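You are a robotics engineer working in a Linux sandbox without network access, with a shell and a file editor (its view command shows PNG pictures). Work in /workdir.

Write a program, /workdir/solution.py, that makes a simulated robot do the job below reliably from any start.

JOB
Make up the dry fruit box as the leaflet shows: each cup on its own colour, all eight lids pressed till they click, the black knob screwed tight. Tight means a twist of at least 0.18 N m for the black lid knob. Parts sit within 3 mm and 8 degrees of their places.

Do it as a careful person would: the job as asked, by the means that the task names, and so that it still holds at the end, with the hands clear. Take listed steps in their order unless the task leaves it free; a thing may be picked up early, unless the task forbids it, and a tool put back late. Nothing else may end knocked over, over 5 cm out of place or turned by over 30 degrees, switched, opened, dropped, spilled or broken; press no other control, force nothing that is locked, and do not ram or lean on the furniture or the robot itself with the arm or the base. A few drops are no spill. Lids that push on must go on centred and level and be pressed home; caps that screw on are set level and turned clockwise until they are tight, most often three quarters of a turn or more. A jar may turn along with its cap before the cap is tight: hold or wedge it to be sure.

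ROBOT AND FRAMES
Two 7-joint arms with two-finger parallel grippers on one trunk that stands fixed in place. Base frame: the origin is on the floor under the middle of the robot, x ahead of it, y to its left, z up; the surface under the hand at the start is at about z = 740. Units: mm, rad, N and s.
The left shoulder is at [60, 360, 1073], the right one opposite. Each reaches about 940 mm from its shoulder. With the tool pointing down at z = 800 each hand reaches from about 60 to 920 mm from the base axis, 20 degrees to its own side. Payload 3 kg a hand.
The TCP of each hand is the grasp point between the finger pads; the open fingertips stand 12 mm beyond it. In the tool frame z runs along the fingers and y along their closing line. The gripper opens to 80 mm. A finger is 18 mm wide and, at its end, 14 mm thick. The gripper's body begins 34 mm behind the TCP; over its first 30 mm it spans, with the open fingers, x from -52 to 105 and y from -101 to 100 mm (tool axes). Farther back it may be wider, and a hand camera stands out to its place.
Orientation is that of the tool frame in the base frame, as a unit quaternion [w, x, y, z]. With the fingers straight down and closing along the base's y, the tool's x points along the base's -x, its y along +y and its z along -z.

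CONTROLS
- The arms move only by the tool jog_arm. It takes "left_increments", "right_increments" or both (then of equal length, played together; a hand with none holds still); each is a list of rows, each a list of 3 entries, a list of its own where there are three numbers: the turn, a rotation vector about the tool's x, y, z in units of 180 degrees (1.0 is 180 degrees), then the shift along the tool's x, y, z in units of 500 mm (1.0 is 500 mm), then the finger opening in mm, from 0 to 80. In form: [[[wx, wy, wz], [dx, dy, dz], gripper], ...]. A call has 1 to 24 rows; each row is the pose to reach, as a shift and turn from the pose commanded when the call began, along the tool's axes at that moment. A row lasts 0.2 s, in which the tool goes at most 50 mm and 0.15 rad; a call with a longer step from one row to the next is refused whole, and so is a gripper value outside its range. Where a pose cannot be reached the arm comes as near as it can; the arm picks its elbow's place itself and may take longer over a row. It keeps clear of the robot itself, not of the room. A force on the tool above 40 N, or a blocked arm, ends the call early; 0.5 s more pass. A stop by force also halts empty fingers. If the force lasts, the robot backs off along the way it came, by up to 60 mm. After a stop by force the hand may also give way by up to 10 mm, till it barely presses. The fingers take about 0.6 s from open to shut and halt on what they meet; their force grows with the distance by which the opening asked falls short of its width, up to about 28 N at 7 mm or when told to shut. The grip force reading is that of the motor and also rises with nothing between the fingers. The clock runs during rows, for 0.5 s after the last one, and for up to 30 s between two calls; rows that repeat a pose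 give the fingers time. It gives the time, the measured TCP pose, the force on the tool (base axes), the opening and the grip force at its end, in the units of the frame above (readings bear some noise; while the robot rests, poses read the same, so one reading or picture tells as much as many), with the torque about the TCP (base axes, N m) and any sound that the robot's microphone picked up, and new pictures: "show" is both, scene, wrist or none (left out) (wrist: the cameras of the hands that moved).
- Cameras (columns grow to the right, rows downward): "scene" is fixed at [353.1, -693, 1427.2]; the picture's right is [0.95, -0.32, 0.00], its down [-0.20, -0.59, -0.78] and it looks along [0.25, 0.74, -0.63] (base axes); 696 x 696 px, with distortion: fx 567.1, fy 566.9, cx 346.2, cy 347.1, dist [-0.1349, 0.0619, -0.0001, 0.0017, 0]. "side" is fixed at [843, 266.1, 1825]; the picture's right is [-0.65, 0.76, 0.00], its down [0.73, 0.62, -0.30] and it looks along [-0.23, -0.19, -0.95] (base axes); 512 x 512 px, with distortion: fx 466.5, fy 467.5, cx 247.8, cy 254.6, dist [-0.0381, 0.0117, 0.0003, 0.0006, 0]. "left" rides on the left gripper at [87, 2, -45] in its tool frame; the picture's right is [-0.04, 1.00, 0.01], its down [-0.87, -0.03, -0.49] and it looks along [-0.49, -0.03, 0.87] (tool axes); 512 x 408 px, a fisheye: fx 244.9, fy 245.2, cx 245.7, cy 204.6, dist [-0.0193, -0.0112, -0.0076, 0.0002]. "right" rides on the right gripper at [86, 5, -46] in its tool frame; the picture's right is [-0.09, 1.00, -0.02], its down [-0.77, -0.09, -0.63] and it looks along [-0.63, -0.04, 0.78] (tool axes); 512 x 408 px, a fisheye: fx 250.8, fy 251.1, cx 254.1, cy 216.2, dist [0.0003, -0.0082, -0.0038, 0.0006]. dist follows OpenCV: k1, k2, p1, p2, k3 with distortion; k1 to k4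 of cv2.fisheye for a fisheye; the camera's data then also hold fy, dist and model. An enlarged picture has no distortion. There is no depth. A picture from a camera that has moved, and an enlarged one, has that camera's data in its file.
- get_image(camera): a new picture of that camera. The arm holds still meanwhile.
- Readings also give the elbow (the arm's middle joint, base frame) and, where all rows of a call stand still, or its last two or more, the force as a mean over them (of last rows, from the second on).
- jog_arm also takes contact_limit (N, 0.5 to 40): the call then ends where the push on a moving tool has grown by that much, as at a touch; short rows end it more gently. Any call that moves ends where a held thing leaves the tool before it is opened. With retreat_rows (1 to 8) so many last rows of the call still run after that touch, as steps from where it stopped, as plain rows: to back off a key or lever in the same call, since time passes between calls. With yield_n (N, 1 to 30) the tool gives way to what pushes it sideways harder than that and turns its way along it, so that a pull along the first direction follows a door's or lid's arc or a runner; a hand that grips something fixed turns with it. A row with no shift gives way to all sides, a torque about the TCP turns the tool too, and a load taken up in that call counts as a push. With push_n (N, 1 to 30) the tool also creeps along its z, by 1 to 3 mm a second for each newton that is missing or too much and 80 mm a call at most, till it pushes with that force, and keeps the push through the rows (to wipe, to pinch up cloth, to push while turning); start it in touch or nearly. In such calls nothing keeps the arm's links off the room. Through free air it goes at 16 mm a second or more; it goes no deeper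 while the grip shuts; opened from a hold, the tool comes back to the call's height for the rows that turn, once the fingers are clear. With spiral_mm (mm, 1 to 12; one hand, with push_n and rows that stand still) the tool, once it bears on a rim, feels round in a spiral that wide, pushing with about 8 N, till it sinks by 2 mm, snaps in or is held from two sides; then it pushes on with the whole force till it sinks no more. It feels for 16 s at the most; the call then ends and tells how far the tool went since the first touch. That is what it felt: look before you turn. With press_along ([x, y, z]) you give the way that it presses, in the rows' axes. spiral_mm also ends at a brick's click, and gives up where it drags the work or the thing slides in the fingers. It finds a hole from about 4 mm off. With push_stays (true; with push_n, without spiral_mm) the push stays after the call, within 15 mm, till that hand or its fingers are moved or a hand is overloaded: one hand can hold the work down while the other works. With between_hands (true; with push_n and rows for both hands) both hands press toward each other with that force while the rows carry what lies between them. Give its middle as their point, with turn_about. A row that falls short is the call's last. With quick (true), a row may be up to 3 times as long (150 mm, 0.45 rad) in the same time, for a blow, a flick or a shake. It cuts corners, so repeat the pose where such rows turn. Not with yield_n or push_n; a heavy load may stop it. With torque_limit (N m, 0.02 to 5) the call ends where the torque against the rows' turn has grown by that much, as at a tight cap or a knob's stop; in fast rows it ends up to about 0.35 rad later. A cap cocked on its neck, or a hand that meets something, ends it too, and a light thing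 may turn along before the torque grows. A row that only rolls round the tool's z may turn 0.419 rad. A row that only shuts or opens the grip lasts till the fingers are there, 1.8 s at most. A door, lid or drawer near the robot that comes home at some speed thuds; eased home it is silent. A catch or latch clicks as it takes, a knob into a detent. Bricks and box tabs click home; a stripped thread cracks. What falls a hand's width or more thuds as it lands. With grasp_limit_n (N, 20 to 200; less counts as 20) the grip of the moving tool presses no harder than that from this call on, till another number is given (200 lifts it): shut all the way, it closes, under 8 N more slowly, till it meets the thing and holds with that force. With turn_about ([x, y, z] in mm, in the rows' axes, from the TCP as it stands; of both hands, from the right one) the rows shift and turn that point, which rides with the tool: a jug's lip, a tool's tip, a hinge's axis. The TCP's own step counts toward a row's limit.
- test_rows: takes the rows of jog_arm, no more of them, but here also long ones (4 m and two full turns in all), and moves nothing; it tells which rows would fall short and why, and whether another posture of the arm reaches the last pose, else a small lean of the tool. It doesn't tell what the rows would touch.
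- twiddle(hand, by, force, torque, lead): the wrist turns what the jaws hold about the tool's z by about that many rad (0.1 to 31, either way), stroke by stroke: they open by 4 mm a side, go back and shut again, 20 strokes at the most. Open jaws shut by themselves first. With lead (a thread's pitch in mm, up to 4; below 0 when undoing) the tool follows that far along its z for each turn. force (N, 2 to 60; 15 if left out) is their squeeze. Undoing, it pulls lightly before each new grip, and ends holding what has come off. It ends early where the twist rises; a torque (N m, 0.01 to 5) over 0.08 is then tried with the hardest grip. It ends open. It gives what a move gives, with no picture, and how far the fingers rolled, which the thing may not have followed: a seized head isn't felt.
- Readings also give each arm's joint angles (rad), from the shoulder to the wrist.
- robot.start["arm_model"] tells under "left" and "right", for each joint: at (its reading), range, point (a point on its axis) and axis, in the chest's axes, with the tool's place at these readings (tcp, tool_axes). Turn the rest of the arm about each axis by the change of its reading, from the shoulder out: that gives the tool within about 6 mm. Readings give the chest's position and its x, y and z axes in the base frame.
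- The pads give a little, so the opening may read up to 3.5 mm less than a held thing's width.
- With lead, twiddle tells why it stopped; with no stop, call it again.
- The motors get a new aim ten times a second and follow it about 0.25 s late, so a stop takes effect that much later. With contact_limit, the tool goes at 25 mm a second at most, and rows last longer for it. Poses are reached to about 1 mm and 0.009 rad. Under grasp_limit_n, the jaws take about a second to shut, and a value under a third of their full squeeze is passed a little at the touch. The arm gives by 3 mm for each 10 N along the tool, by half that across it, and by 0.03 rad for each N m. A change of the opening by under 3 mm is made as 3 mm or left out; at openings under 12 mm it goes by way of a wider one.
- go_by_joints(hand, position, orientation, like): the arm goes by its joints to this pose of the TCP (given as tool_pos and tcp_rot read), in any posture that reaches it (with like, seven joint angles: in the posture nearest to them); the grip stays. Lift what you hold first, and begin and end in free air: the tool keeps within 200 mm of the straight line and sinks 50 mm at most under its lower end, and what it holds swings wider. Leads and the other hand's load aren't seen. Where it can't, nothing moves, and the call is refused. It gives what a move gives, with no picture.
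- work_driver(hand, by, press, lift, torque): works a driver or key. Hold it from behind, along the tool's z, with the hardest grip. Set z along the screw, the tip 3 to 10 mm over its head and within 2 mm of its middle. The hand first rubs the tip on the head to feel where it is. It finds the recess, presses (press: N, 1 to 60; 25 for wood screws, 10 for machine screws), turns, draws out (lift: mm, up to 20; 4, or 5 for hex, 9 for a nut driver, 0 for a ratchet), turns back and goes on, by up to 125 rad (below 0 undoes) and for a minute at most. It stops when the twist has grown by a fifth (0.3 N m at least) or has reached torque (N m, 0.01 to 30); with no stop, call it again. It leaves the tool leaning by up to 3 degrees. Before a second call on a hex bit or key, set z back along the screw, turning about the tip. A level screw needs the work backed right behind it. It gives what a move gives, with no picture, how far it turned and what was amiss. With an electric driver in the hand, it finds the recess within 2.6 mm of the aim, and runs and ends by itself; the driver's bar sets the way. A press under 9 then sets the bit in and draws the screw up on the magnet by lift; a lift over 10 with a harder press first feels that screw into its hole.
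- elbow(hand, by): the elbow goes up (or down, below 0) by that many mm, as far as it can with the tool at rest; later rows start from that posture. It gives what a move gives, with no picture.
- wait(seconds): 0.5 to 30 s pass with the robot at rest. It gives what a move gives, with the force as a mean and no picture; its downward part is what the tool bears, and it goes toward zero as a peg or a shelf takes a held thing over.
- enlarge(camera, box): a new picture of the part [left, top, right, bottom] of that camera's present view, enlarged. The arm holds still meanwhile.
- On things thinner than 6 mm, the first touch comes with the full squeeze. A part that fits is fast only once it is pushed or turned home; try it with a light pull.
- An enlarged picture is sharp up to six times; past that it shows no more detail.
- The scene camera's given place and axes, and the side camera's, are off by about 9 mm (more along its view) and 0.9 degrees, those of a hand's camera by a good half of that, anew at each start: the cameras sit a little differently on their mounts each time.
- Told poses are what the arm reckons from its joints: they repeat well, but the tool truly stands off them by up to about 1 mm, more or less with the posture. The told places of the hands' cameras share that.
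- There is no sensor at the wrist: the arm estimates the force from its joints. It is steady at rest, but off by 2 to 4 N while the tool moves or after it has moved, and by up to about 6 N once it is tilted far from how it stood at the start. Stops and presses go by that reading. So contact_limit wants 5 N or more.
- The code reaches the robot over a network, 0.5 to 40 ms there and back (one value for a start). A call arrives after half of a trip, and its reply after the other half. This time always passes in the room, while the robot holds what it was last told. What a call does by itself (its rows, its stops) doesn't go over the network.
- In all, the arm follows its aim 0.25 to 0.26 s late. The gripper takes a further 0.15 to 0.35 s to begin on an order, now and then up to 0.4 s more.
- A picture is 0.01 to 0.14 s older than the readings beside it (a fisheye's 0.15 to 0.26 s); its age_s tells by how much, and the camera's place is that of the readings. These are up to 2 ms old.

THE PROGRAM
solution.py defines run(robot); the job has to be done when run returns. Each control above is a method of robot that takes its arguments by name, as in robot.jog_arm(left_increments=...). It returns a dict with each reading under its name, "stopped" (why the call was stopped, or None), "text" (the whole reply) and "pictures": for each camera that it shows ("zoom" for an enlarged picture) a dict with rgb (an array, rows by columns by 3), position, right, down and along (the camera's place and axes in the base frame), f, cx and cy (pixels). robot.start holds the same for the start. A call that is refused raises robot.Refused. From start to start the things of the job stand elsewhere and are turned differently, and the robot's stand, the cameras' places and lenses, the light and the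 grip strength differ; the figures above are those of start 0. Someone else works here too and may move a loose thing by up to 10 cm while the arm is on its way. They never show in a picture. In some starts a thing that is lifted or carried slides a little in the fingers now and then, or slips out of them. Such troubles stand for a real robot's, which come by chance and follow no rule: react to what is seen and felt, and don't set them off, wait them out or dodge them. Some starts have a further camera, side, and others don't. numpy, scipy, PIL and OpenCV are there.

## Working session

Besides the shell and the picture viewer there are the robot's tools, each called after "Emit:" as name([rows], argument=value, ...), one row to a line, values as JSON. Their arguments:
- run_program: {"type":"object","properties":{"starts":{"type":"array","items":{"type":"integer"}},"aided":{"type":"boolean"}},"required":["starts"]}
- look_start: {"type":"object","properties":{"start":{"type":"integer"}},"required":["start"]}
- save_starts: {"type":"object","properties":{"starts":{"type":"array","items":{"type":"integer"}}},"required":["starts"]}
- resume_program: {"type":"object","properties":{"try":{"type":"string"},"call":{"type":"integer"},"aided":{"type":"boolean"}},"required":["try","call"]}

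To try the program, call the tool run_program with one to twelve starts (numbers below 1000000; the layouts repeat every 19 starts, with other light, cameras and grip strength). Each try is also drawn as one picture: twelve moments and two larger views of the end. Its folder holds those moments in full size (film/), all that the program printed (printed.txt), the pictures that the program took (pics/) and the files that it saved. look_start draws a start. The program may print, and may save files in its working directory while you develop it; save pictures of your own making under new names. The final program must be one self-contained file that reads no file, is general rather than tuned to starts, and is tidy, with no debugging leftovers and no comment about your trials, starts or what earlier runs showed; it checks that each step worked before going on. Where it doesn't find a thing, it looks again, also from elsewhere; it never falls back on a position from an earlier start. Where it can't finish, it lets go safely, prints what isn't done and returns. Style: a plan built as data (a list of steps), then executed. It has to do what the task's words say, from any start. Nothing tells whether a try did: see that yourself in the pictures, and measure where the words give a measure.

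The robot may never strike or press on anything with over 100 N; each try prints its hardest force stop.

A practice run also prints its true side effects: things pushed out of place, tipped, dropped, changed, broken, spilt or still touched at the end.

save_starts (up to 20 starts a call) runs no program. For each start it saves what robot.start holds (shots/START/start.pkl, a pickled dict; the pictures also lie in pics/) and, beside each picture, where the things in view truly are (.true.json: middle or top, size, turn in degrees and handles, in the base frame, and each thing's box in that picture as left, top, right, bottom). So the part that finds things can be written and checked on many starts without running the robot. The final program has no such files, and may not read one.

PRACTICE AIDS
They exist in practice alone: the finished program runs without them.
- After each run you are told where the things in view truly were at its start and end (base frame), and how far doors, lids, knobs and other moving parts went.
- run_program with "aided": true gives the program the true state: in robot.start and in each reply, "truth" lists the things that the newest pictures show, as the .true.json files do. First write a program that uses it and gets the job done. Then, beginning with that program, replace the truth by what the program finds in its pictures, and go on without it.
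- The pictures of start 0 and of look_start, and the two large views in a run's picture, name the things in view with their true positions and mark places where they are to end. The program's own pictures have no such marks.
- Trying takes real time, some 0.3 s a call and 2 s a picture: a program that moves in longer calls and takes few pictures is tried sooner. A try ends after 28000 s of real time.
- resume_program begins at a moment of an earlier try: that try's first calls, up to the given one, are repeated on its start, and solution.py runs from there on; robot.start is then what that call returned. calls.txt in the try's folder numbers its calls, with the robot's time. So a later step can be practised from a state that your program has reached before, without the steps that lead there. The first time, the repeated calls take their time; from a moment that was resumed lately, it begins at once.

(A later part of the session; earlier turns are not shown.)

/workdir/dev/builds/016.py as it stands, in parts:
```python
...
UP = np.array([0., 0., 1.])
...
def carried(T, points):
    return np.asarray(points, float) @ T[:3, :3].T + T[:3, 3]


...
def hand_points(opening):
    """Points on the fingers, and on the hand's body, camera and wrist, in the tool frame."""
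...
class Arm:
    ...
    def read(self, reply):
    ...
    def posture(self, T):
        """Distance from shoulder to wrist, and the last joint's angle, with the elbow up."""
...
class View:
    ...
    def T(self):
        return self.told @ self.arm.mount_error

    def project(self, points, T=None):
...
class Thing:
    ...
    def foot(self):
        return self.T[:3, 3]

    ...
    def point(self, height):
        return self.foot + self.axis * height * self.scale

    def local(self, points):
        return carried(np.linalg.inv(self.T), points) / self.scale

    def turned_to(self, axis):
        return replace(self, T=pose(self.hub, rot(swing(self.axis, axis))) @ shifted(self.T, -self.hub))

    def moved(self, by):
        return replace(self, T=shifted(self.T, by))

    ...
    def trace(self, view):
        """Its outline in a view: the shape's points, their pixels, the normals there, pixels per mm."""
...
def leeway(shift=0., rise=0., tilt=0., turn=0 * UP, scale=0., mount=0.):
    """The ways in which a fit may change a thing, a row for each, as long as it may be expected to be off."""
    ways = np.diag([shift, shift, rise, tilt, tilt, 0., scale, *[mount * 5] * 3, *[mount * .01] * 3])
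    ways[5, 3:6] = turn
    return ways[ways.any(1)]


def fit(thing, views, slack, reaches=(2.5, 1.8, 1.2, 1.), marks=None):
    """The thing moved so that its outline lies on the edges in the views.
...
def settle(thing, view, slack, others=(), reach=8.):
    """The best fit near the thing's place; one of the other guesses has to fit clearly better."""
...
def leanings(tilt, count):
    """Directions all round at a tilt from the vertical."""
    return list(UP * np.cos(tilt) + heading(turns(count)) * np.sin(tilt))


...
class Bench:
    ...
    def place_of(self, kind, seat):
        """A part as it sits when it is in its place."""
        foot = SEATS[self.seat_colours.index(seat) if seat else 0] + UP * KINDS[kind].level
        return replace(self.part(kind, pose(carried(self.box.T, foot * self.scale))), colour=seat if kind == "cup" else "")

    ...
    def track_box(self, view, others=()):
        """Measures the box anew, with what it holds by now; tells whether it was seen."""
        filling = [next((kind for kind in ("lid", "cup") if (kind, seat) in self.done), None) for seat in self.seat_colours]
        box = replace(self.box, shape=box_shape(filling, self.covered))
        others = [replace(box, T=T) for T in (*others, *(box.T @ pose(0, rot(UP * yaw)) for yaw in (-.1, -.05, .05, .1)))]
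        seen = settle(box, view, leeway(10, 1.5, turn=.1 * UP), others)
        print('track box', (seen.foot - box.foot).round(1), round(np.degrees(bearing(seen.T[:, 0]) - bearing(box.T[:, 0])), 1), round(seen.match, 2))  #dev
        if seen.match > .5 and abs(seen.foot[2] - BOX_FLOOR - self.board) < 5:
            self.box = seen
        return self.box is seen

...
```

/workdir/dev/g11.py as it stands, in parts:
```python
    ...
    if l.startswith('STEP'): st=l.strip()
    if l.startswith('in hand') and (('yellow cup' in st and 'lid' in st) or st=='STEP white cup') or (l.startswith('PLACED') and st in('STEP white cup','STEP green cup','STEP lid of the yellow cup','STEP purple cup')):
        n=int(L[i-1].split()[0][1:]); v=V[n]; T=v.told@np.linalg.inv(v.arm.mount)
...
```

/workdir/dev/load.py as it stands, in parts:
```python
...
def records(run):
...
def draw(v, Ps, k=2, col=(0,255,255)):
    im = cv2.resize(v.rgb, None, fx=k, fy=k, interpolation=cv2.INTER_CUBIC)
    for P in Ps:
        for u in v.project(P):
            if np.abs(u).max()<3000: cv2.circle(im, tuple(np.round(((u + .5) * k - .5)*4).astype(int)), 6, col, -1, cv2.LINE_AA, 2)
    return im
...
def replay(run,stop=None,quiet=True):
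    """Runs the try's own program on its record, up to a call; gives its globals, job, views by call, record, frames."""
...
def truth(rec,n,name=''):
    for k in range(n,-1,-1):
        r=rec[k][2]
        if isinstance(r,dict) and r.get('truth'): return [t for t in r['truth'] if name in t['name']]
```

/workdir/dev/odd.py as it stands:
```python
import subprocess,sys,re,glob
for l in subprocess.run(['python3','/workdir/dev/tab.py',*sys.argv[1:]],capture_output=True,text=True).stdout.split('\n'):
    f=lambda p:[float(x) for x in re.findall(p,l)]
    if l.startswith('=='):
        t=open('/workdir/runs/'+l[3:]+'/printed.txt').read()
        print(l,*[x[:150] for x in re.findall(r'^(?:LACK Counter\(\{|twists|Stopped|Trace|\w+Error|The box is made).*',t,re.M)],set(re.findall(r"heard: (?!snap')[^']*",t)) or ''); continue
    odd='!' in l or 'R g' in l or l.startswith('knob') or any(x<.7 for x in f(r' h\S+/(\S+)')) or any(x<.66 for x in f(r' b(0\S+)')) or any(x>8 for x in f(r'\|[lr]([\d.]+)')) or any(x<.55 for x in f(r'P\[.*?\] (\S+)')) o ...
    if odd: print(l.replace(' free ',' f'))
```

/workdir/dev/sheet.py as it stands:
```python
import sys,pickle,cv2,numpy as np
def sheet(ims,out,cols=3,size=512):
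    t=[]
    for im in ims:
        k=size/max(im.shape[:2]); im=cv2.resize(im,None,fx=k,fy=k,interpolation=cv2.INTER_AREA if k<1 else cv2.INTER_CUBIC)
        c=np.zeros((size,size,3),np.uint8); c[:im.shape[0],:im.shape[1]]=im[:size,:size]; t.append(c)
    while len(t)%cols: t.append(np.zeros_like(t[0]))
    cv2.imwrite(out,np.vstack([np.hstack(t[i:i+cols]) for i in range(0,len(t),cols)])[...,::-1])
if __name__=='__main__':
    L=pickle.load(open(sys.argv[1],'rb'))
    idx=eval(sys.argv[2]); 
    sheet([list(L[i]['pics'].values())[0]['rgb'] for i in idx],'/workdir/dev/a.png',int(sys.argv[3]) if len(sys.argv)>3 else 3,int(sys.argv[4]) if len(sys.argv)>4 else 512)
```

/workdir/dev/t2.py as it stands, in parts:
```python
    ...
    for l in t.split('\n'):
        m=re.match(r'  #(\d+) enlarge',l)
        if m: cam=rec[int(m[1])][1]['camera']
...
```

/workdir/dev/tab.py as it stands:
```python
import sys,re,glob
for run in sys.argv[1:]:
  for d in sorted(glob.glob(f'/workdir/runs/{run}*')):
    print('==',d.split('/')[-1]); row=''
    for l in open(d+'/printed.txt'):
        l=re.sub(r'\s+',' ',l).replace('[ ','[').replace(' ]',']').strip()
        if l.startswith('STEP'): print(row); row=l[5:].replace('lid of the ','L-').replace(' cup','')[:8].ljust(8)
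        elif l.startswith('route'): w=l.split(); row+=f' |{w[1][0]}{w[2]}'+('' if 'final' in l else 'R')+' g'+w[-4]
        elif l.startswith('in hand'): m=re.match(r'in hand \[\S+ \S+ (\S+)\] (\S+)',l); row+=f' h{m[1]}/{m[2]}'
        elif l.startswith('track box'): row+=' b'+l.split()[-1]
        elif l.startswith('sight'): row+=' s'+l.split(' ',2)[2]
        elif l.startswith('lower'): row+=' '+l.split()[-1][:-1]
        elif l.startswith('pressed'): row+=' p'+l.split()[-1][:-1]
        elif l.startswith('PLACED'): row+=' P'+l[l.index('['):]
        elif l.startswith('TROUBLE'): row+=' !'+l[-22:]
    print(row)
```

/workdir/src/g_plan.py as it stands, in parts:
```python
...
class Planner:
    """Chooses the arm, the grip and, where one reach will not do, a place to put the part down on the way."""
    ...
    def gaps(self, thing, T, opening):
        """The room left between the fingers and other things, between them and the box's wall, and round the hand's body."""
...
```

Emit:
run_program(starts=[25,29,7,9,11,12,13,14,18], aided=true)

```text
start 25: the program ran to its end; ended at 946 s after 478 calls; force stops 0; side effects: none; picture: runs/017_start25/film.png
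truly, at the start (base frame, mm): red cashew cup middle [612.0, -334.0, 774.0], turned -6.0 degrees; blue almond cup middle [446.0, -395.0, 774.0], turned -165.0 degrees; yellow raisin cup middle [414.0, -283.0, 774.0], turned 158.0 degrees; purple pistachio cup middle [502.0, -229.0, 774.0], turned 39.0 degrees; orange cardamom cup middle [475.0, -299.0, 774.0], turned -13.0 degrees; green melon seed cup middle [352.0, -437.0, 774.0], turned 28.0 degrees; white date cup middle [529.0, -482.0, 774.0], turned 109.0 degrees; brass knob collar middle [354.0, -191.0, 763.0], turned 29.0 degrees; small clear cup lid middle [663.0, 11.0, 769.0], turned -39.0 degrees; small clear cup lid middle [597.0, 43.0, 769.0], turned 38.0 degrees; small clear cup lid middle [523.0, 285.0, 769.0], turned 12.0 degrees; small clear cup lid middle [497.0, 195.0, 769.0], turned 81.0 degrees; small clear cup lid middle [488.0, 116.0, 769.0], turned 123.0 degrees; small clear cup lid middle [464.0, 10.0, 769.0], turned 51.0 degrees; small clear cup lid middle [323.0, -302.0, 769.0], turned -170.0 degrees; large window lid middle [639.0, 178.0, 773.0], turned 83.0 degrees
truly, at the end (base frame, mm): red cashew cup middle [573.0, -100.0, 777.0], turned -3.0 degrees; blue almond cup middle [630.0, -114.0, 777.0], turned 169.0 degrees; yellow raisin cup middle [590.0, -154.0, 777.0], turned 98.0 degrees; purple pistachio cup middle [535.0, -141.0, 777.0], turned 38.0 degrees; orange cardamom cup middle [519.0, -86.0, 777.0], turned -42.0 degrees; green melon seed cup middle [558.0, -45.0, 777.0], turned 14.0 degrees; white date cup middle [614.0, -59.0, 777.0], turned -175.0 degrees; brass knob collar middle [574.0, -100.0, 824.0], turned 36.0 degrees; small clear cup lid middle [573.0,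 -100.0, 799.0], turned -60.0 degrees; small clear cup lid middle [630.0, -114.0, 799.0], turned 104.0 degrees; small clear cup lid middle [558.0, -45.0, 799.0], turned -40.0 degrees; small clear cup lid middle [519.0, -86.0, 799.0], turned 98.0 degrees; small clear cup lid middle [535.0, -141.0, 799.0], turned 132.0 degrees; small clear cup lid middle [590.0, -154.0, 799.0], turned 20.0 degrees; small clear cup lid middle [614.0, -59.0, 799.0], turned -136.0 degrees; large window lid middle [574.0, -100.0, 822.0], turned 81.0 degrees

start 29: the program ran to its end; ended at 689 s after 375 calls; force stops 0; side effects: none; picture: runs/017_start29/film.png
truly, at the start (base frame, mm): red cashew cup middle [590.0, 9.0, 766.0], turned 32.0 degrees; blue almond cup middle [687.0, -103.0, 766.0], turned -134.0 degrees; yellow raisin cup middle [526.0, -11.0, 766.0], turned 65.0 degrees; purple pistachio cup middle [597.0, -101.0, 766.0], turned -141.0 degrees; orange cardamom cup middle [499.0, -97.0, 766.0], turned 113.0 degrees; green melon seed cup middle [575.0, 89.0, 766.0], turned 124.0 degrees; white date cup middle [692.0, 42.0, 766.0], turned 136.0 degrees; brass knob collar middle [424.0, 130.0, 755.0], turned 117.0 degrees; small clear cup lid middle [653.0, 383.0, 761.0], turned -137.0 degrees; small clear cup lid middle [571.0, 384.0, 761.0], turned 136.0 degrees; small clear cup lid middle [383.0, 573.0, 761.0], turned 40.0 degrees; small clear cup lid middle [432.0, 474.0, 761.0], turned 130.0 degrees; small clear cup lid middle [439.0, 388.0, 761.0], turned -36.0 degrees; small clear cup lid middle [444.0, 285.0, 761.0], turned 11.0 degrees; small clear cup lid middle [446.0, 200.0, 761.0], turned -14.0 degrees; large window lid middle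 [563.0, 550.0, 766.0], turned -2.0 degrees
truly, at the end (base frame, mm): red cashew cup middle [601.0, 239.0, 770.0], turned 48.0 degrees; blue almond cup middle [664.0, 248.0, 770.0], turned -116.0 degrees; yellow raisin cup middle [641.0, 190.0, 770.0], turned 9.0 degrees; purple pistachio cup middle [579.0, 181.0, 770.0], turned -89.0 degrees; orange cardamom cup middle [540.0, 229.0, 770.0], turned 117.0 degrees; green melon seed cup middle [563.0, 287.0, 770.0], turned 124.0 degrees; white date cup middle [624.0, 297.0, 770.0], turned 45.0 degrees; brass knob collar middle [602.0, 238.0, 821.0], turned 114.0 degrees; small clear cup lid middle [664.0, 248.0, 794.0], turned 179.0 degrees; small clear cup lid middle [601.0, 239.0, 794.0], turned -143.0 degrees; small clear cup lid middle [563.0, 287.0, 794.0], turned 17.0 degrees; small clear cup lid middle [624.0, 297.0, 794.0], turned 163.0 degrees; small clear cup lid middle [540.0, 229.0, 794.0], turned -44.0 degrees; small clear cup lid middle [579.0, 181.0, 794.0], turned 49.0 degrees; small clear cup lid middle [641.0, 190.0, 794.0], turned -37.0 degrees; large window lid middle [602.0, 239.0, 818.0], turned -10.0 degrees

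start 7: the program ran to its end; ended at 787 s after 406 calls; force stops 0; side effects: none; picture: runs/017_start7/film.png
truly, at the start (base frame, mm): red cashew cup middle [595.0, -240.0, 758.0], turned 110.0 degrees; blue almond cup middle [539.0, 428.0, 758.0], turned 13.0 degrees; yellow raisin cup middle [794.0, -108.0, 758.0], turned 139.0 degrees; purple pistachio cup middle [820.0, 181.0, 758.0], turned -107.0 degrees; orange cardamom cup middle [568.0, 129.0, 758.0], turned -93.0 degrees; green melon seed cup middle [559.0, 63.0, 758.0], turned 123.0 degrees; white date cup middle [679.0, -194.0, 758.0], turned 2.0 degrees; brass knob collar middle [515.0, -46.0, 748.0], turned -89.0 degrees; small clear cup lid middle [542.0, -127.0, 754.0], turned -88.0 degrees; small clear cup lid middle [700.0, 216.0, 754.0], turned 97.0 degrees; small clear cup lid middle [749.0, -193.0, 754.0], turned 38.0 degrees; small clear cup lid middle [813.0, -305.0, 754.0], turned -12.0 degrees; small clear cup lid middle [606.0, 212.0, 754.0], turned 150.0 degrees; small clear cup lid middle [592.0, 323.0, 754.0], turned 120.0 degrees; small clear cup lid middle [718.0, -126.0, 754.0], turned -135.0 degrees; large window lid middle [752.0, 347.0, 758.0], turned -141.0 degrees
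truly, at the end (base frame, mm): red cashew cup middle [717.0, 45.0, 762.0], turned 117.0 degrees; blue almond cup middle [776.0, 42.0, 762.0], turned 16.0 degrees; yellow raisin cup middle [744.0, -8.0, 762.0], turned 86.0 degrees; purple pistachio cup middle [686.0, -6.0, 762.0], turned 78.0 degrees; orange cardamom cup middle [659.0, 47.0, 762.0], turned -45.0 degrees; green melon seed cup middle [690.0, 96.0, 762.0], turned 64.0 degrees; white date cup middle [749.0, 94.0, 762.0], turned -109.0 degrees; brass knob collar middle [717.0, 45.0, 810.0], turned -83.0 degrees; small clear cup lid middle [659.0, 47.0, 784.0], turned -87.0 degrees; small clear cup lid middle [717.0, 45.0, 784.0], turned 154.0 degrees; small clear cup lid middle [686.0, -6.0, 784.0], turned 73.0 degrees; small clear cup lid middle [690.0, 96.0, 784.0], turned 61.0 degrees; small clear cup lid middle [744.0, -8.0, 784.0], turned 115.0 degrees; small clear cup lid middle [749.0, 94.0, 784.0], turned 152.0 degrees; small clear cup lid middle [776.0, 42.0, 784.0], turned -155.0 degrees; large window lid middle [717.0, 44.0, 808.0], turned -134.0 degrees

start 9: the program ran to its end; ended at 790 s after 400 calls; force stops 0; side effects: none; picture: runs/017_start9/film.png
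truly, at the start (base frame, mm): red cashew cup middle [780.0, -181.0, 777.0], turned 0.0 degrees; blue almond cup middle [653.0, -267.0, 777.0], turned 20.0 degrees; yellow raisin cup middle [734.0, -269.0, 777.0], turned 88.0 degrees; purple pistachio cup middle [573.0, -333.0, 777.0], turned 130.0 degrees; orange cardamom cup middle [757.0, -426.0, 765.0], turned 95.0 degrees; green melon seed cup middle [707.0, -171.0, 777.0], turned -79.0 degrees; white date cup middle [589.0, -152.0, 777.0], turned 160.0 degrees; brass knob collar middle [512.0, -30.0, 766.0], turned -72.0 degrees; small clear cup lid middle [793.0, 117.0, 772.0], turned 85.0 degrees; small clear cup lid middle [724.0, 150.0, 772.0], turned 153.0 degrees; small clear cup lid middle [612.0, 454.0, 767.0], turned 161.0 degrees; small clear cup lid middle [608.0, 296.0, 772.0], turned 171.0 degrees; small clear cup lid middle [590.0, 203.0, 772.0], turned -6.0 degrees; small clear cup lid middle [575.0, 130.0, 772.0], turned -35.0 degrees; small clear cup lid middle [541.0, 29.0, 772.0], turned 130.0 degrees; large window lid middle [773.0, 307.0, 777.0], turned -108.0 degrees
truly, at the end (base frame, mm): red cashew cup middle [717.0, 12.0, 781.0], turned 10.0 degrees; blue almond cup middle [775.0, 2.0, 781.0], turned 11.0 degrees; yellow raisin cup middle [738.0, -44.0, 781.0], turned -177.0 degrees; purple pistachio cup middle [681.0, -34.0, 781.0], turned 159.0 degrees; orange cardamom cup middle [660.0, 20.0, 781.0], turned 85.0 degrees; green melon seed cup middle [696.0, 66.0, 781.0], turned 35.0 degrees; white date cup middle [755.0, 57.0, 781.0], turned 23.0 degrees; brass knob collar middle [718.0, 12.0, 828.0], turned -70.0 degrees; small clear cup lid middle [717.0, 12.0, 802.0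], turned -150.0 degrees; small clear cup lid middle [775.0, 2.0, 802.0], turned 166.0 degrees; small clear cup lid middle [696.0, 66.0, 802.0], turned 40.0 degrees; small clear cup lid middle [755.0, 57.0, 802.0], turned -175.0 degrees; small clear cup lid middle [660.0, 20.0, 802.0], turned -17.0 degrees; small clear cup lid middle [681.0, -34.0, 802.0], turned -18.0 degrees; small clear cup lid middle [738.0, -44.0, 802.0], turned 97.0 degrees; large window lid middle [718.0, 11.0, 825.0], turned -115.0 degrees

start 11: the program ran to its end; ended at 816 s after 391 calls; force stops 0; side effects: none; picture: runs/017_start11/film.png
truly, at the start (base frame, mm): red cashew cup middle [731.0, -198.0, 763.0], turned 174.0 degrees; blue almond cup middle [551.0, 75.0, 763.0], turned -55.0 degrees; yellow raisin cup middle [690.0, 137.0, 763.0], turned 79.0 degrees; purple pistachio cup middle [766.0, 107.0, 763.0], turned -69.0 degrees; orange cardamom cup middle [555.0, -296.0, 763.0], turned 55.0 degrees; green melon seed cup middle [585.0, 234.0, 763.0], turned 114.0 degrees; white date cup middle [523.0, -190.0, 763.0], turned 3.0 degrees; brass knob collar middle [527.0, -84.0, 752.0], turned 95.0 degrees; small clear cup lid middle [595.0, -399.0, 758.0], turned 144.0 degrees; small clear cup lid middle [555.0, -15.0, 758.0], turned 125.0 degrees; small clear cup lid middle [555.0, 320.0, 758.0], turned 66.0 degrees; small clear cup lid middle [690.0, -375.0, 758.0], turned 151.0 degrees; small clear cup lid middle [592.0, 142.0, 758.0], turned -122.0 degrees; small clear cup lid middle [787.0, -361.0, 758.0], turned 47.0 degrees; small clear cup lid middle [679.0, -255.0, 758.0], turned -117.0 degrees; large window lid middle [750.0, 262.0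, 762.0], turned 116.0 degrees
truly, at the end (base frame, mm): red cashew cup middle [715.0, -33.0, 766.0], turned -148.0 degrees; blue almond cup middle [776.0, -33.0, 766.0], turned -48.0 degrees; yellow raisin cup middle [745.0, -86.0, 766.0], turned 34.0 degrees; purple pistachio cup middle [684.0, -86.0, 766.0], turned -59.0 degrees; orange cardamom cup middle [654.0, -32.0, 766.0], turned 44.0 degrees; green melon seed cup middle [685.0, 21.0, 766.0], turned 56.0 degrees; white date cup middle [746.0, 20.0, 766.0], turned 81.0 degrees; brass knob collar middle [715.0, -32.0, 816.0], turned 94.0 degrees; small clear cup lid middle [685.0, 21.0, 789.0], turned 118.0 degrees; small clear cup lid middle [715.0, -33.0, 789.0], turned 128.0 degrees; small clear cup lid middle [746.0, 20.0, 789.0], turned 102.0 degrees; small clear cup lid middle [654.0, -32.0, 789.0], turned 154.0 degrees; small clear cup lid middle [776.0, -33.0, 789.0], turned -110.0 degrees; small clear cup lid middle [684.0, -86.0, 789.0], turned 81.0 degrees; small clear cup lid middle [745.0, -86.0, 789.0], turned -152.0 degrees; large window lid middle [715.0, -32.0, 814.0], turned 123.0 degrees

start 12: the program ran to its end; ended at 879 s after 423 calls; force stops 0; side effects: none; picture: runs/017_start12/film.png
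truly, at the start (base frame, mm): red cashew cup middle [671.0, -255.0, 761.0], turned -171.0 degrees; blue almond cup middle [833.0, 83.0, 761.0], turned -164.0 degrees; yellow raisin cup middle [687.0, -178.0, 761.0], turned 92.0 degrees; purple pistachio cup middle [649.0, 395.0, 761.0], turned -111.0 degrees; orange cardamom cup middle [557.0, -42.0, 761.0], turned 100.0 degrees; green melon seed cup middle [726.0, -330.0, 761.0], turned -179.0 degrees; white date cup middle [668.0, -439.0, 761.0], turned 173.0 degrees; brass knob collar middle [509.0, -103.0, 749.0], turned -94.0 degrees; small clear cup lid middle [634.0, 189.0, 756.0], turned -6.0 degrees; small clear cup lid middle [745.0, 130.0, 756.0], turned -132.0 degrees; small clear cup lid middle [573.0, -207.0, 756.0], turned -80.0 degrees; small clear cup lid middle [639.0, 277.0, 756.0], turned 78.0 degrees; small clear cup lid middle [786.0, -239.0, 756.0], turned -158.0 degrees; small clear cup lid middle [577.0, 82.0, 756.0], turned -150.0 degrees; small clear cup lid middle [745.0, -407.0, 756.0], turned -122.0 degrees; large window lid middle [800.0, 269.0, 760.0], turned 170.0 degrees
truly, at the end (base frame, mm): red cashew cup middle [727.0, -38.0, 765.0], turned 159.0 degrees; blue almond cup middle [791.0, -51.0, 765.0], turned -100.0 degrees; yellow raisin cup middle [748.0, -101.0, 765.0], turned 133.0 degrees; purple pistachio cup middle [683.0, -87.0, 765.0], turned -72.0 degrees; orange cardamom cup middle [663.0, -25.0, 765.0], turned 76.0 degrees; green melon seed cup middle [706.0, 24.0, 765.0], turned -73.0 degrees; white date cup middle [770.0, 11.0, 765.0], turned -137.0 degrees; brass knob collar middle [727.0, -38.0, 818.0], turned -96.0 degrees; small clear cup lid middle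 [663.0, -25.0, 789.0], turned -9.0 degrees; small clear cup lid middle [727.0, -38.0, 789.0], turned -65.0 degrees; small clear cup lid middle [683.0, -87.0, 789.0], turned -78.0 degrees; small clear cup lid middle [770.0, 11.0, 789.0], turned 81.0 degrees; small clear cup lid middle [748.0, -101.0, 789.0], turned -154.0 degrees; small clear cup lid middle [791.0, -51.0, 789.0], turned -102.0 degrees; small clear cup lid middle [706.0, 24.0, 789.0], turned -153.0 degrees; large window lid middle [727.0, -38.0, 815.0], turned 169.0 degrees

start 13: the program ran to its end; ended at 862 s after 425 calls; force stops 0; side effects: none; picture: runs/017_start13/film.png
truly, at the start (base frame, mm): red cashew cup middle [625.0, -288.0, 768.0], turned 10.0 degrees; blue almond cup middle [727.0, -24.0, 768.0], turned 123.0 degrees; yellow raisin cup middle [543.0, -140.0, 768.0], turned 70.0 degrees; purple pistachio cup middle [529.0, -73.0, 768.0], turned 40.0 degrees; orange cardamom cup middle [752.0, -240.0, 768.0], turned 132.0 degrees; green melon seed cup middle [600.0, -51.0, 768.0], turned -88.0 degrees; white date cup middle [641.0, -223.0, 768.0], turned -48.0 degrees; brass knob collar middle [475.0, -180.0, 757.0], turned 22.0 degrees; small clear cup lid middle [664.0, 262.0, 763.0], turned 18.0 degrees; small clear cup lid middle [568.0, 258.0, 763.0], turned -63.0 degrees; small clear cup lid middle [345.0, 514.0, 758.0], turned -163.0 degrees; small clear cup lid middle [451.0, 376.0, 763.0], turned 154.0 degrees; small clear cup lid middle [448.0, 294.0, 763.0], turned -6.0 degrees; small clear cup lid middle [482.0, 175.0, 763.0], turned 112.0 degrees; small clear cup lid middle [447.0, 100.0, 763.0], turned 144.0 degrees; large window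 lid middle [582.0, 443.0, 768.0], turned -170.0 degrees
truly, at the end (base frame, mm): red cashew cup middle [654.0, 55.0, 772.0], turned -36.0 degrees; blue almond cup middle [716.0, 52.0, 772.0], turned 130.0 degrees; yellow raisin cup middle [682.0, 0.0, 772.0], turned 30.0 degrees; purple pistachio cup middle [621.0, 3.0, 772.0], turned 76.0 degrees; orange cardamom cup middle [592.0, 58.0, 772.0], turned 117.0 degrees; green melon seed cup middle [626.0, 110.0, 772.0], turned -148.0 degrees; white date cup middle [689.0, 107.0, 772.0], turned 11.0 degrees; brass knob collar middle [655.0, 55.0, 822.0], turned 14.0 degrees; small clear cup lid middle [682.0, 0.0, 795.0], turned 108.0 degrees; small clear cup lid middle [654.0, 55.0, 795.0], turned -5.0 degrees; small clear cup lid middle [626.0, 110.0, 795.0], turned -154.0 degrees; small clear cup lid middle [689.0, 107.0, 795.0], turned -115.0 degrees; small clear cup lid middle [592.0, 58.0, 795.0], turned -23.0 degrees; small clear cup lid middle [716.0, 52.0, 795.0], turned 114.0 degrees; small clear cup lid middle [621.0, 3.0, 795.0], turned 163.0 degrees; large window lid middle [654.0, 55.0, 819.0], turned -165.0 degrees

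start 14: the program ran to its end; ended at 735 s after 384 calls; force stops 0; side effects: none; picture: runs/017_start14/film.png
truly, at the start (base frame, mm): red cashew cup middle [664.0, 422.0, 775.0], turned -174.0 degrees; blue almond cup middle [553.0, 89.0, 775.0], turned 29.0 degrees; yellow raisin cup middle [459.0, 422.0, 775.0], turned 174.0 degrees; purple pistachio cup middle [577.0, 425.0, 775.0], turned -57.0 degrees; orange cardamom cup middle [621.0, -135.0, 775.0], turned -170.0 degrees; green melon seed cup middle [647.0, -18.0, 775.0], turned 158.0 degrees; white date cup middle [750.0, -69.0, 775.0], turned -78.0 degrees; brass knob collar middle [459.0, -47.0, 753.0], turned -136.0 degrees; small clear cup lid middle [636.0, 80.0, 770.0], turned 141.0 degrees; small clear cup lid middle [706.0, 123.0, 770.0], turned 51.0 degrees; small clear cup lid middle [405.0, 644.0, 770.0], turned 34.0 degrees; small clear cup lid middle [405.0, 570.0, 770.0], turned 46.0 degrees; small clear cup lid middle [553.0, 6.0, 770.0], turned 140.0 degrees; small clear cup lid middle [446.0, 339.0, 770.0], turned 142.0 degrees; small clear cup lid middle [438.0, 198.0, 770.0], turned -16.0 degrees; large window lid middle [591.0, 573.0, 774.0], turned -165.0 degrees
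truly, at the end (base frame, mm): red cashew cup middle [623.0, 272.0, 779.0], turned 151.0 degrees; blue almond cup middle [684.0, 284.0, 779.0], turned 29.0 degrees; yellow raisin cup middle [663.0, 226.0, 779.0], turned 148.0 degrees; purple pistachio cup middle [603.0, 215.0, 779.0], turned 58.0 degrees; orange cardamom cup middle [563.0, 261.0, 779.0], turned -172.0 degrees; green melon seed cup middle [584.0, 318.0, 779.0], turned 101.0 degrees; white date cup middle [645.0, 331.0, 779.0], turned 13.0 degrees; brass knob collar middle [623.0, 272.0, 829.0], turned -138.0 degrees; small clear cup lid middle [603.0, 215.0, 802.0], turned -137.0 degrees; small clear cup lid middle [623.0, 272.0, 802.0], turned 66.0 degrees; small clear cup lid middle [584.0, 318.0, 802.0], turned 14.0 degrees; small clear cup lid middle [645.0, 331.0, 802.0], turned 80.0 degrees; small clear cup lid middle [563.0, 261.0, 802.0], turned 143.0 degrees; small clear cup lid middle [684.0, 284.0, 802.0], turned 142.0 degrees; small clear cup lid middle [663.0, 226.0, 802.0], turned -29.0 degrees; large window lid middle [623.0, 273.0, 826.0], turned -172.0 degrees

start 18: the program ran to its end; ended at 824 s after 406 calls; force stops 0; side effects: none; picture: runs/017_start18/film.png
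truly, at the start (base frame, mm): red cashew cup middle [496.0, -35.0, 764.0], turned 29.0 degrees; blue almond cup middle [595.0, 0.0, 764.0], turned -41.0 degrees; yellow raisin cup middle [617.0, -86.0, 764.0], turned 105.0 degrees; purple pistachio cup middle [530.0, -171.0, 764.0], turned -34.0 degrees; orange cardamom cup middle [805.0, -236.0, 759.0], turned 156.0 degrees; green melon seed cup middle [702.0, -46.0, 764.0], turned 115.0 degrees; white date cup middle [651.0, -210.0, 764.0], turned 140.0 degrees; brass knob collar middle [428.0, -55.0, 754.0], turned -101.0 degrees; small clear cup lid middle [627.0, 252.0, 760.0], turned 84.0 degrees; small clear cup lid middle [541.0, 263.0, 760.0], turned -45.0 degrees; small clear cup lid middle [284.0, 465.0, 754.0], turned 58.0 degrees; small clear cup lid middle [411.0, 324.0, 760.0], turned -95.0 degrees; small clear cup lid middle [410.0, 253.0, 760.0], turned -110.0 degrees; small clear cup lid middle [424.0, 186.0, 760.0], turned -74.0 degrees; small clear cup lid middle [425.0, 109.0, 760.0], turned 140.0 degrees; large window lid middle [547.0, 400.0, 764.0], turned -93.0 degrees
truly, at the end (base frame, mm): red cashew cup middle [581.0, 125.0, 768.0], turned 11.0 degrees; blue almond cup middle [637.0, 139.0, 768.0], turned -98.0 degrees; yellow raisin cup middle [622.0, 84.0, 768.0], turned 56.0 degrees; purple pistachio cup middle [566.0, 70.0, 768.0], turned 18.0 degrees; orange cardamom cup middle [526.0, 111.0, 768.0], turned -7.0 degrees; green melon seed cup middle [542.0, 166.0, 768.0], turned -118.0 degrees; white date cup middle [598.0, 180.0, 768.0], turned -139.0 degrees; brass knob collar middle [581.0, 125.0, 815.0], turned -102.0 degrees; small clear cup lid middle [637.0, 139.0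, 790.0], turned 153.0 degrees; small clear cup lid middle [581.0, 125.0, 790.0], turned -4.0 degrees; small clear cup lid middle [542.0, 166.0, 790.0], turned 54.0 degrees; small clear cup lid middle [598.0, 180.0, 790.0], turned -61.0 degrees; small clear cup lid middle [526.0, 111.0, 790.0], turned -116.0 degrees; small clear cup lid middle [566.0, 70.0, 790.0], turned -39.0 degrees; small clear cup lid middle [622.0, 84.0, 790.0], turned 119.0 degrees; large window lid middle [581.0, 125.0, 812.0], turned -100.0 degrees
```

```bash
cd /workdir; python3 dev/odd.py 017
```

```text
== 017_start11 twists 0.08 [0.13 0.14 0.34 0.55] The box is made up. 
blue     |r0.8 g5.3 h-6.1/0.93 b0.93 14.9 -1.6 P[-0.5 -0.4 -0.4] 0.85 f0 0 0.86
knob     |r0.0 g18.7 h0.2/0.84 b0.94 s[-0.3 0.4 -0.9] 0.92 14.8 8.1 8. P[2. -2. -0.3] 1.0 f0 0 1.0
== 017_start12 twists 0.0 [0.16 0.42 0.46] The box is made up. 
blue     |l10.2R g28.4 !hing on their way down |l10.0R g16.5 h-0.7/0.88 5.3 2.8 2.8 |r2.3 g5.0 h-0.4/0.95 b0.94 15. -0.9 P[-0.4 0.1 -0.4] 0.87 f0 0 0.87
L-blue   |r0.4 g8.9 !no longer where it was |r0.5 g8.9 h-0.8/0.8 b0.96 s[-0.4 0.1 0.3] 0.86 11.7 0.3 p-1.4 P[1.2 0.1 -0.2] 0.96 f0 0 0.97
knob     |r0.0 g20.1 h0.5/0.86 b0.95 s[0.5 0.5 -1.] 0.92 14.9 8.6 8.6 P[0.7 -1.2 -0.2] 0.97 f0 0 0.97
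== 017_start13 twists -0.12 [0.34 0.49 0.69] The box is made up. 
blue     |l0.3 g5.4 !s now the measured one |l1.0 g4.5 !no longer where it was |r0.9 g5.4 h-0.4/0.87 b0.96 16.1 -0.4 P[-0.5 0.5 0.] 0.91 f0 0 0.91
L-blue   |l0.0 g10.2 h-4.1/0.83 b0.98 s[-0.5 0.7 0.8] 0.82 11.9 0.6 p-3. P[1. -0.2 -0.1] 0.96 f0 0 0.97
L-white  |l0.0 g6.2 h-9.7/0.89 b0.35 !ox is not where it was 15.8 0.2 -0.2 b0.56 |l0.2 g6.2 h-0.5/0.82 b0.93 s[-0.2 -0.3 0.6] 0.76 12.1 0.5 p-2.5 P[-0.3 -0.7 -0.2] 0.85 f0 0 0.85
knob     |r0.0 g19.0 h0.6/0.9 b0.95 s[0. 0.4 -1.] 0.92 15.2 8.9 8.9 P[1. 1.1 -0.] 0.95 f0 0 0.95
== 017_start14 twists -0.2 [0.26 0.48 0.68] The box is made up. 
red      |l0.1 g39.7 !no longer where it was |l0.1 g39.7 h0./0.95 b0.98 14.7 7.6 -0.1 P[-0.2 -0.3 0.1] 0.88 f0 0 0.86
knob     |l0.0 g18.9 h1.2/0.79 b0.98 s[0.1 0.2 -1.1] 0.91 14.9 6.6 6.6 P[0.5 -1.5 -0.2] 0.93 f0 0 0.93
== 017_start18 twists 0.02 [0.12 0.2  0.38 0.47] The box is made up. 
L-red    |l0.2 g10.1 !rs did not close on it |l0.6 g10.1 !no longer where it was |l0.0 g10.1 h-0.2/0.85 b0.92 s[-0.6 0.4 0.4] 0.84 12.2 0.5 p-3.9 P[-0. -0.5 -0.1] 0.96 f0 0 0.96
L-green  |l3.5 g5.9 !was sent: out of reach |l3.5 g5.9 h-0.7/0.89 b0.83 s[0.4 -0.1 1.1] 0.69 12.1 3.6 1. p-3.2 P[-0.1 -0.2 0.5] 0.97 f0 1 0.96
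knob     |r0.0 g17.6 h0.9/0.96 b0.96 s[-0.2 0.7 -0.8] 0.91 14.2 7.4 7.4 P[1.2 1. -0.3] 1.0 f0 -1 1.0
== 017_start25 LACK Counter({('knob', ''): 1}) Stopped: knob failed 6 times. Not done: knob. 
L-purple |r0.0 g5.2 h-5.2/0.92 b0.79 s[-0.9 0.2 1.4] 0.55 12. 2.2 1.6 p-2.4 P[0.1 -0.5 1.2] 0.88 f1 2 0.88
white    |r3.9 g0.7 !s now the measured one |r3.9 g0.7 h-1.5/0.73 b0.85 15. 6.3 4.8 P[0.6 0.3 1.7] 0.4 f5 3 0.62
knob     ! no hand can get at it ! no hand can get at it ! no hand can get at it ! no hand can get at it ! no hand can get at it ! no hand can get at it
== 017_start29 twists 0.09 [0.28 0.47 0.58] The box is made up. 
green    |l4.8 g-0.9 h-0.8/0.86 b0.87 14.6 0.7 P[0.3 -0.8 -0.7] 0.54 f1 -2 0.57
knob     |l0.0 g19.1 h0.8/0.98 b0.96 s[0.1 -0.3 -1.2] 0.9 15.5 5.2 5.2 P[1.1 -2.4 -0.2] 0.97 f0 0 0.98
== 017_start7 twists 0.1 [0.22 0.21 0.5 ] The box is made up. 
white    |r5.7R g31.2 h-2./0.65 6.1 -1.2 |l2.7 g2.7 h-2.8/0.83 b0.84 15.1 -0.5 P[0.7 1.3 1.7] 0.74 f0 2 0.75
knob     |r0.2 g18.1 |r0.2 g18.1 h0.9/0.88 b0.97 s[-0. 0. -0.9] 0.91 14.9 6.9 6.9 P[2.4 -0.6 -0.2] 1.0 f0 0 0.98
== 017_start9 twists 0.18 [0.5  0.38 0.34] The box is made up. 
L-blue   |l0.4 g10.3 !no longer where it was |l0.4 g10.3 h-0.2/0.81 b0.91 s[-0.4 0.2 0.4] 0.85 12.4 0.6 p-1.2 P[0. -0. -0.] 0.95 f0 0 0.95
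knob     |r0.0 g18.0 |r0.0 g18.0 h1.6/0.84 b0.99 s[0.1 1.1 -1.4] 0.91 13.8 5.9 5.9 P[-0.1 -0.1 -0.5] 0.95 f0 -1 0.95
```

```bash
cd /workdir; for s in 13 14 9; do grep -B13 "^twists" runs/017_start$s/printed.txt | grep -o "Tz [-0-9.]*" | cut -c4- | tr '\n' ' '; echo; done; grep "ex knob" runs/017_start25/printed.txt | grep -E "\[ ?6[6-9]" | cut -c1-90 | head -8;  grep -B3 -A0 "^lid of the green cup: " runs/017_start18/printed.txt | cut -c1-330; sed -n '/^STEP blue cup/,/^TROUBLE/p' runs/017_start12/printed.txt | grep -v enlarge| cut -c1-130; sed -n '/^STEP lid of the white/,/^route left 0.2/p' runs/017_start13/printed.txt | grep -A1 -E "^(in hand|track)" | cut -c1-130; cat > dev/t1.py <<'EOF'
from load import *
ims=[]
def num(rn,key,key2): 
    t=open(f'/workdir/runs/{rn}/printed.txt').read(); i=t.index(key2,t.index(key)); return int(re.findall(r'#(\d+) enlarge',t[:i])[-1])
for rn,key,key2 in (('017_start13','STEP lid of the white','track box'),('017_start13','TROUBLE lid of the white','track box'),('017_start25','STEP white','PLACED')):
    n=num(rn,key,key2); rec=records(rn); print(n,[(t['name'][:3],t['centre'],t['tilt']) for t in truth(rec,n,' cup') if t['name'][:3] in('red','whi')])
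    ims.append(cv2.resize(rec[n][2]['pictures']['zoom']['rgb'],(420,420)))
cv2.imwrite('a.png',np.hstack(ims)[...,::-1])
EOF
cd dev; python3 t1.py
```

```text
-0.07 -0.07 -0.17 -0.19 0.1 -0.06 -0.16 -0.26 -0.14 -0.1 0.22 0.37 0.57 
-0.12 -0.21 -0.29 -0.16 -0.16 -0.11 -0.22 -0.24 -0.2 -0.17 0.06 0.28 0.48 
0.24 0.25 0.32 0.2 0.07 0.03 0.21 0.07 0.25 0.25 0.67 0.56 0.51 
    ex knob  [691.  -16.4 771.3] 94 0.33 [58. 52. 49.] True True True
    ex knob  [666.2 -66.8 782.5] 96 0.4 [50. 48. 49.] True True True
    ex knob  [664.5 -67.4 789. ] 98 0.41 [50. 48. 49.] True True True
    ex knob  [274.6 142.2 771.3] 76 0.46 [67. 69. 66.] True True True
    ex knob  [ 690.  -416.1  737.1] 0 0.78 [51. 44. 39.] True False True
    ex knob  [ 574.5 -587.7  755.4] 0 0.0 [66. 66. 67.] True True False
    ex knob  [ 664.2 -738.9  763.7] 72 0.55 [125. 151. 180.] False True False
    ex knob  [ 698.9 -758.7  770.9] 92 0.45 [103. 124. 149.] False True False
route left 3.5 final gaps 151.5 5.9 0.42 0 0
  #310 534.5 r [332.4, -540.5, 1099.4] F [-1.9, 0.1, 1.2] Tz -0.04 w 79.6 0.2  
  #311 537.1 l [291.5, 484.0, 858.8] F [0.2, 0.3, 1.7] Tz 0.03 w 79.6 0.3  ["left hand out of reach, approached as far as the arm can: row 8 (row 8: the arm would meet the robot's body; short by 30.0 mm and 0.035 rad)"]
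lid of the green cup: the left hand did not get to where it was sent: out of reach
STEP blue cup
route left 10.2 [ 576. -124.  744.] gaps 27.2 28.4 0.42 -4.5 3
  #105 193.9 l [834.3, 82.7, 841.4] F [-1.3, 0.3, -2.1] Tz -0.06 w 79.9 0.1  
  #106 194.9 l [834.2, 82.7, 841.4] F [-1.1, -0.2, -2.4] Tz -0.04 w 79.9 0.0  
    ex cup blue [832.   82.3 746.5] 0 0.99 [ 47.  77. 124.] True True True
  #108 196.4 l [833.2, 83.6, 801.3] F [0.1, 1.0, 0.8] Tz -0.02 w 72.1 0.1  
  #109 198.1 l [833.4, 82.9, 788.2] F [0.1, 1.5, 0.1] Tz -0.16 w 72.1 0.1 {'contact_limit': 7} ['touch@5']
  #110 199.2 l [833.9, 82.8, 787.8] F [-0.4, 1.2, 0.1] Tz -0.13 w 72.1 0.2 {'contact_limit': 8} ['touch@2']
blue cup: the fingers met something on their way down
TROUBLE blue cup the fingers met something on their way down
in hand [-1.  -0.4 -9.7] 0.89 [-0.  -2.2 -0. ] 0.9 foot [ 1.   0.2 31.8]
  #304 enlarge
track box [-1.6 -9.9  0.4] -1.0 0.35
lid of the white cup: the box is not where it was
--
track box [ 36.5 -64.4   0.8] -9.6 0.56
route left 0.2 final gaps 55.4 6.2 0 0 0
304 [('red', [653.0, 56.0, 772.0], 0), ('whi', [687.0, 107.0, 772.0], 0)]
317 [('red', [653.0, 56.0, 772.0], 0), ('whi', [687.0, 107.0, 772.0], 0)]
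337 [('red', [573.0, -99.0, 777.0], 0), ('whi', [612.0, -58.0, 782.0], 13)]
```

View /workdir/dev/a.png

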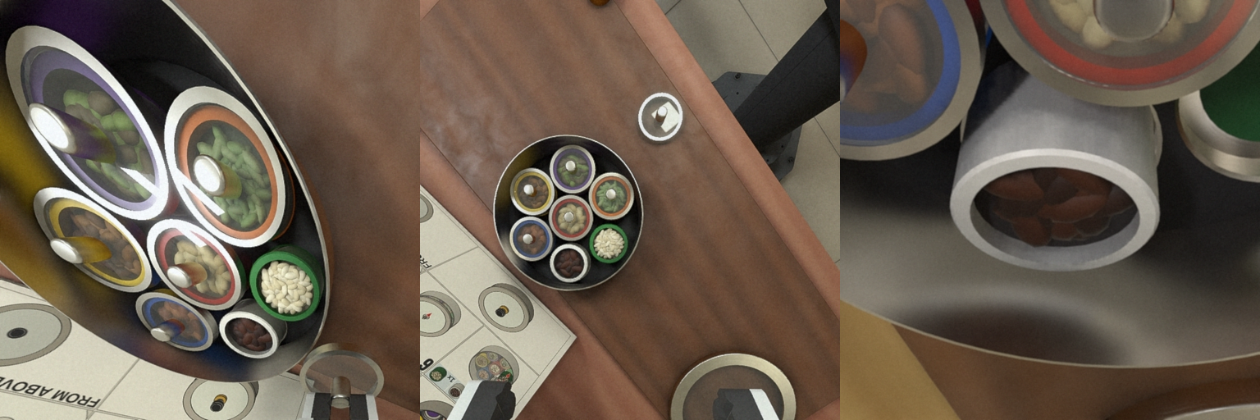

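```bash
cd /workdir/dev; cat > t1.py <<'EOF'
from load import *
g,job,V,rec,fr=replay('017_start12',110); globals().update(g); b=job.bench; a=job.arm; t=fr['take']['thing'] if 'take' in fr else [x for x in b.loose if x.colour=='blue'][0]
P=Planner(b,t); print('gaps',P.gaps(t,a.T,72),a.T[:3,:3].T.round(2).tolist(),b.box.foot,b.back,a.posture(a.T))
body=carried(a.T,hand_points(72)[1]); L=b.box.local(body); r=np.hypot(L[:,0],L[:,1]); k=np.argsort(np.hypot(r-96,L[:,2]-56))[:3]; print(hand_points(72)[1][k],r[k],L[k,2])
im0=cv2.resize(V[107].rgb,(450,450))
g,job,V,rec,fr=replay('017_start13',317); globals().update(g); b=job.bench; v=V[317]
print(b.box.foot,b.box.match,v.rgb.shape,[ (f.foot.round(1),round(f.match,2)) for f in [fit(b.box,[v],leeway(10,z,turn=.1*UP)) for z in (1.5,6)]])
im=draw(v,[carried(b.box.T,b.box.trace(v)[0]*b.scale)],3); u=(v.project(b.box.point(40))*3).astype(int); im=cv2.resize(im[u[1]-450:u[1]+450,max(0,u[0]-450):u[0]+450],(450,450))
cv2.imwrite('a.png',np.hstack([im0,im])[...,::-1])
g,job,V,rec,fr=replay('017_start25',337); globals().update(g); b=job.bench; v=V[337]; goal=b.place_of('cup','white')
for tl,up in ((.17,4),(.22,5)):
  f=settle(goal,v,leeway(6,4,.2),[goal.turned_to(x).moved(UP*up) for x in leanings(tl,12)],8.); print(f.foot-goal.foot,np.degrees(f.tilt),f.match)
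EOF
python3 t1.py; ls ../runs/017_start12/film | head -20 | tr '\n' ' '
```

```text
gaps [41.26 26.05  0.84] [[0.77, 0.5, 0.4], [0.54, -0.84, 0.0], [0.34, 0.22, -0.92]] [727.01 -34.78 750.06] 145.4240807697793 (698.5683438240536, np.float64(-1.878189238544277))
[[-32.  34. -42.]
 [-32.  51. -42.]
 [-32.  17. -42.]] [101.24 101.47 103.5 ] [59.63 59.67 59.59]
[652.92  54.47 754.35] 0.5626373626373626 (512, 512, 3) [(array([653. ,  54.6, 755.5]), 0.58), (array([652.9,  54.6, 755.8]), 0.59)]
[-0.9  -2.95  3.06] 12.050342705734684 0.8471337579617835
[-0.89 -2.94  3.06] 12.035445704095206 0.8471337579617835
00_0s.png 01_25s.png 02_69s.png 03_98s.png 04_133s.png 05_194s.png 06_250s.png 07_353s.png 08_439s.png 09_546s.png 10_828s.png 11_879s.png 
```

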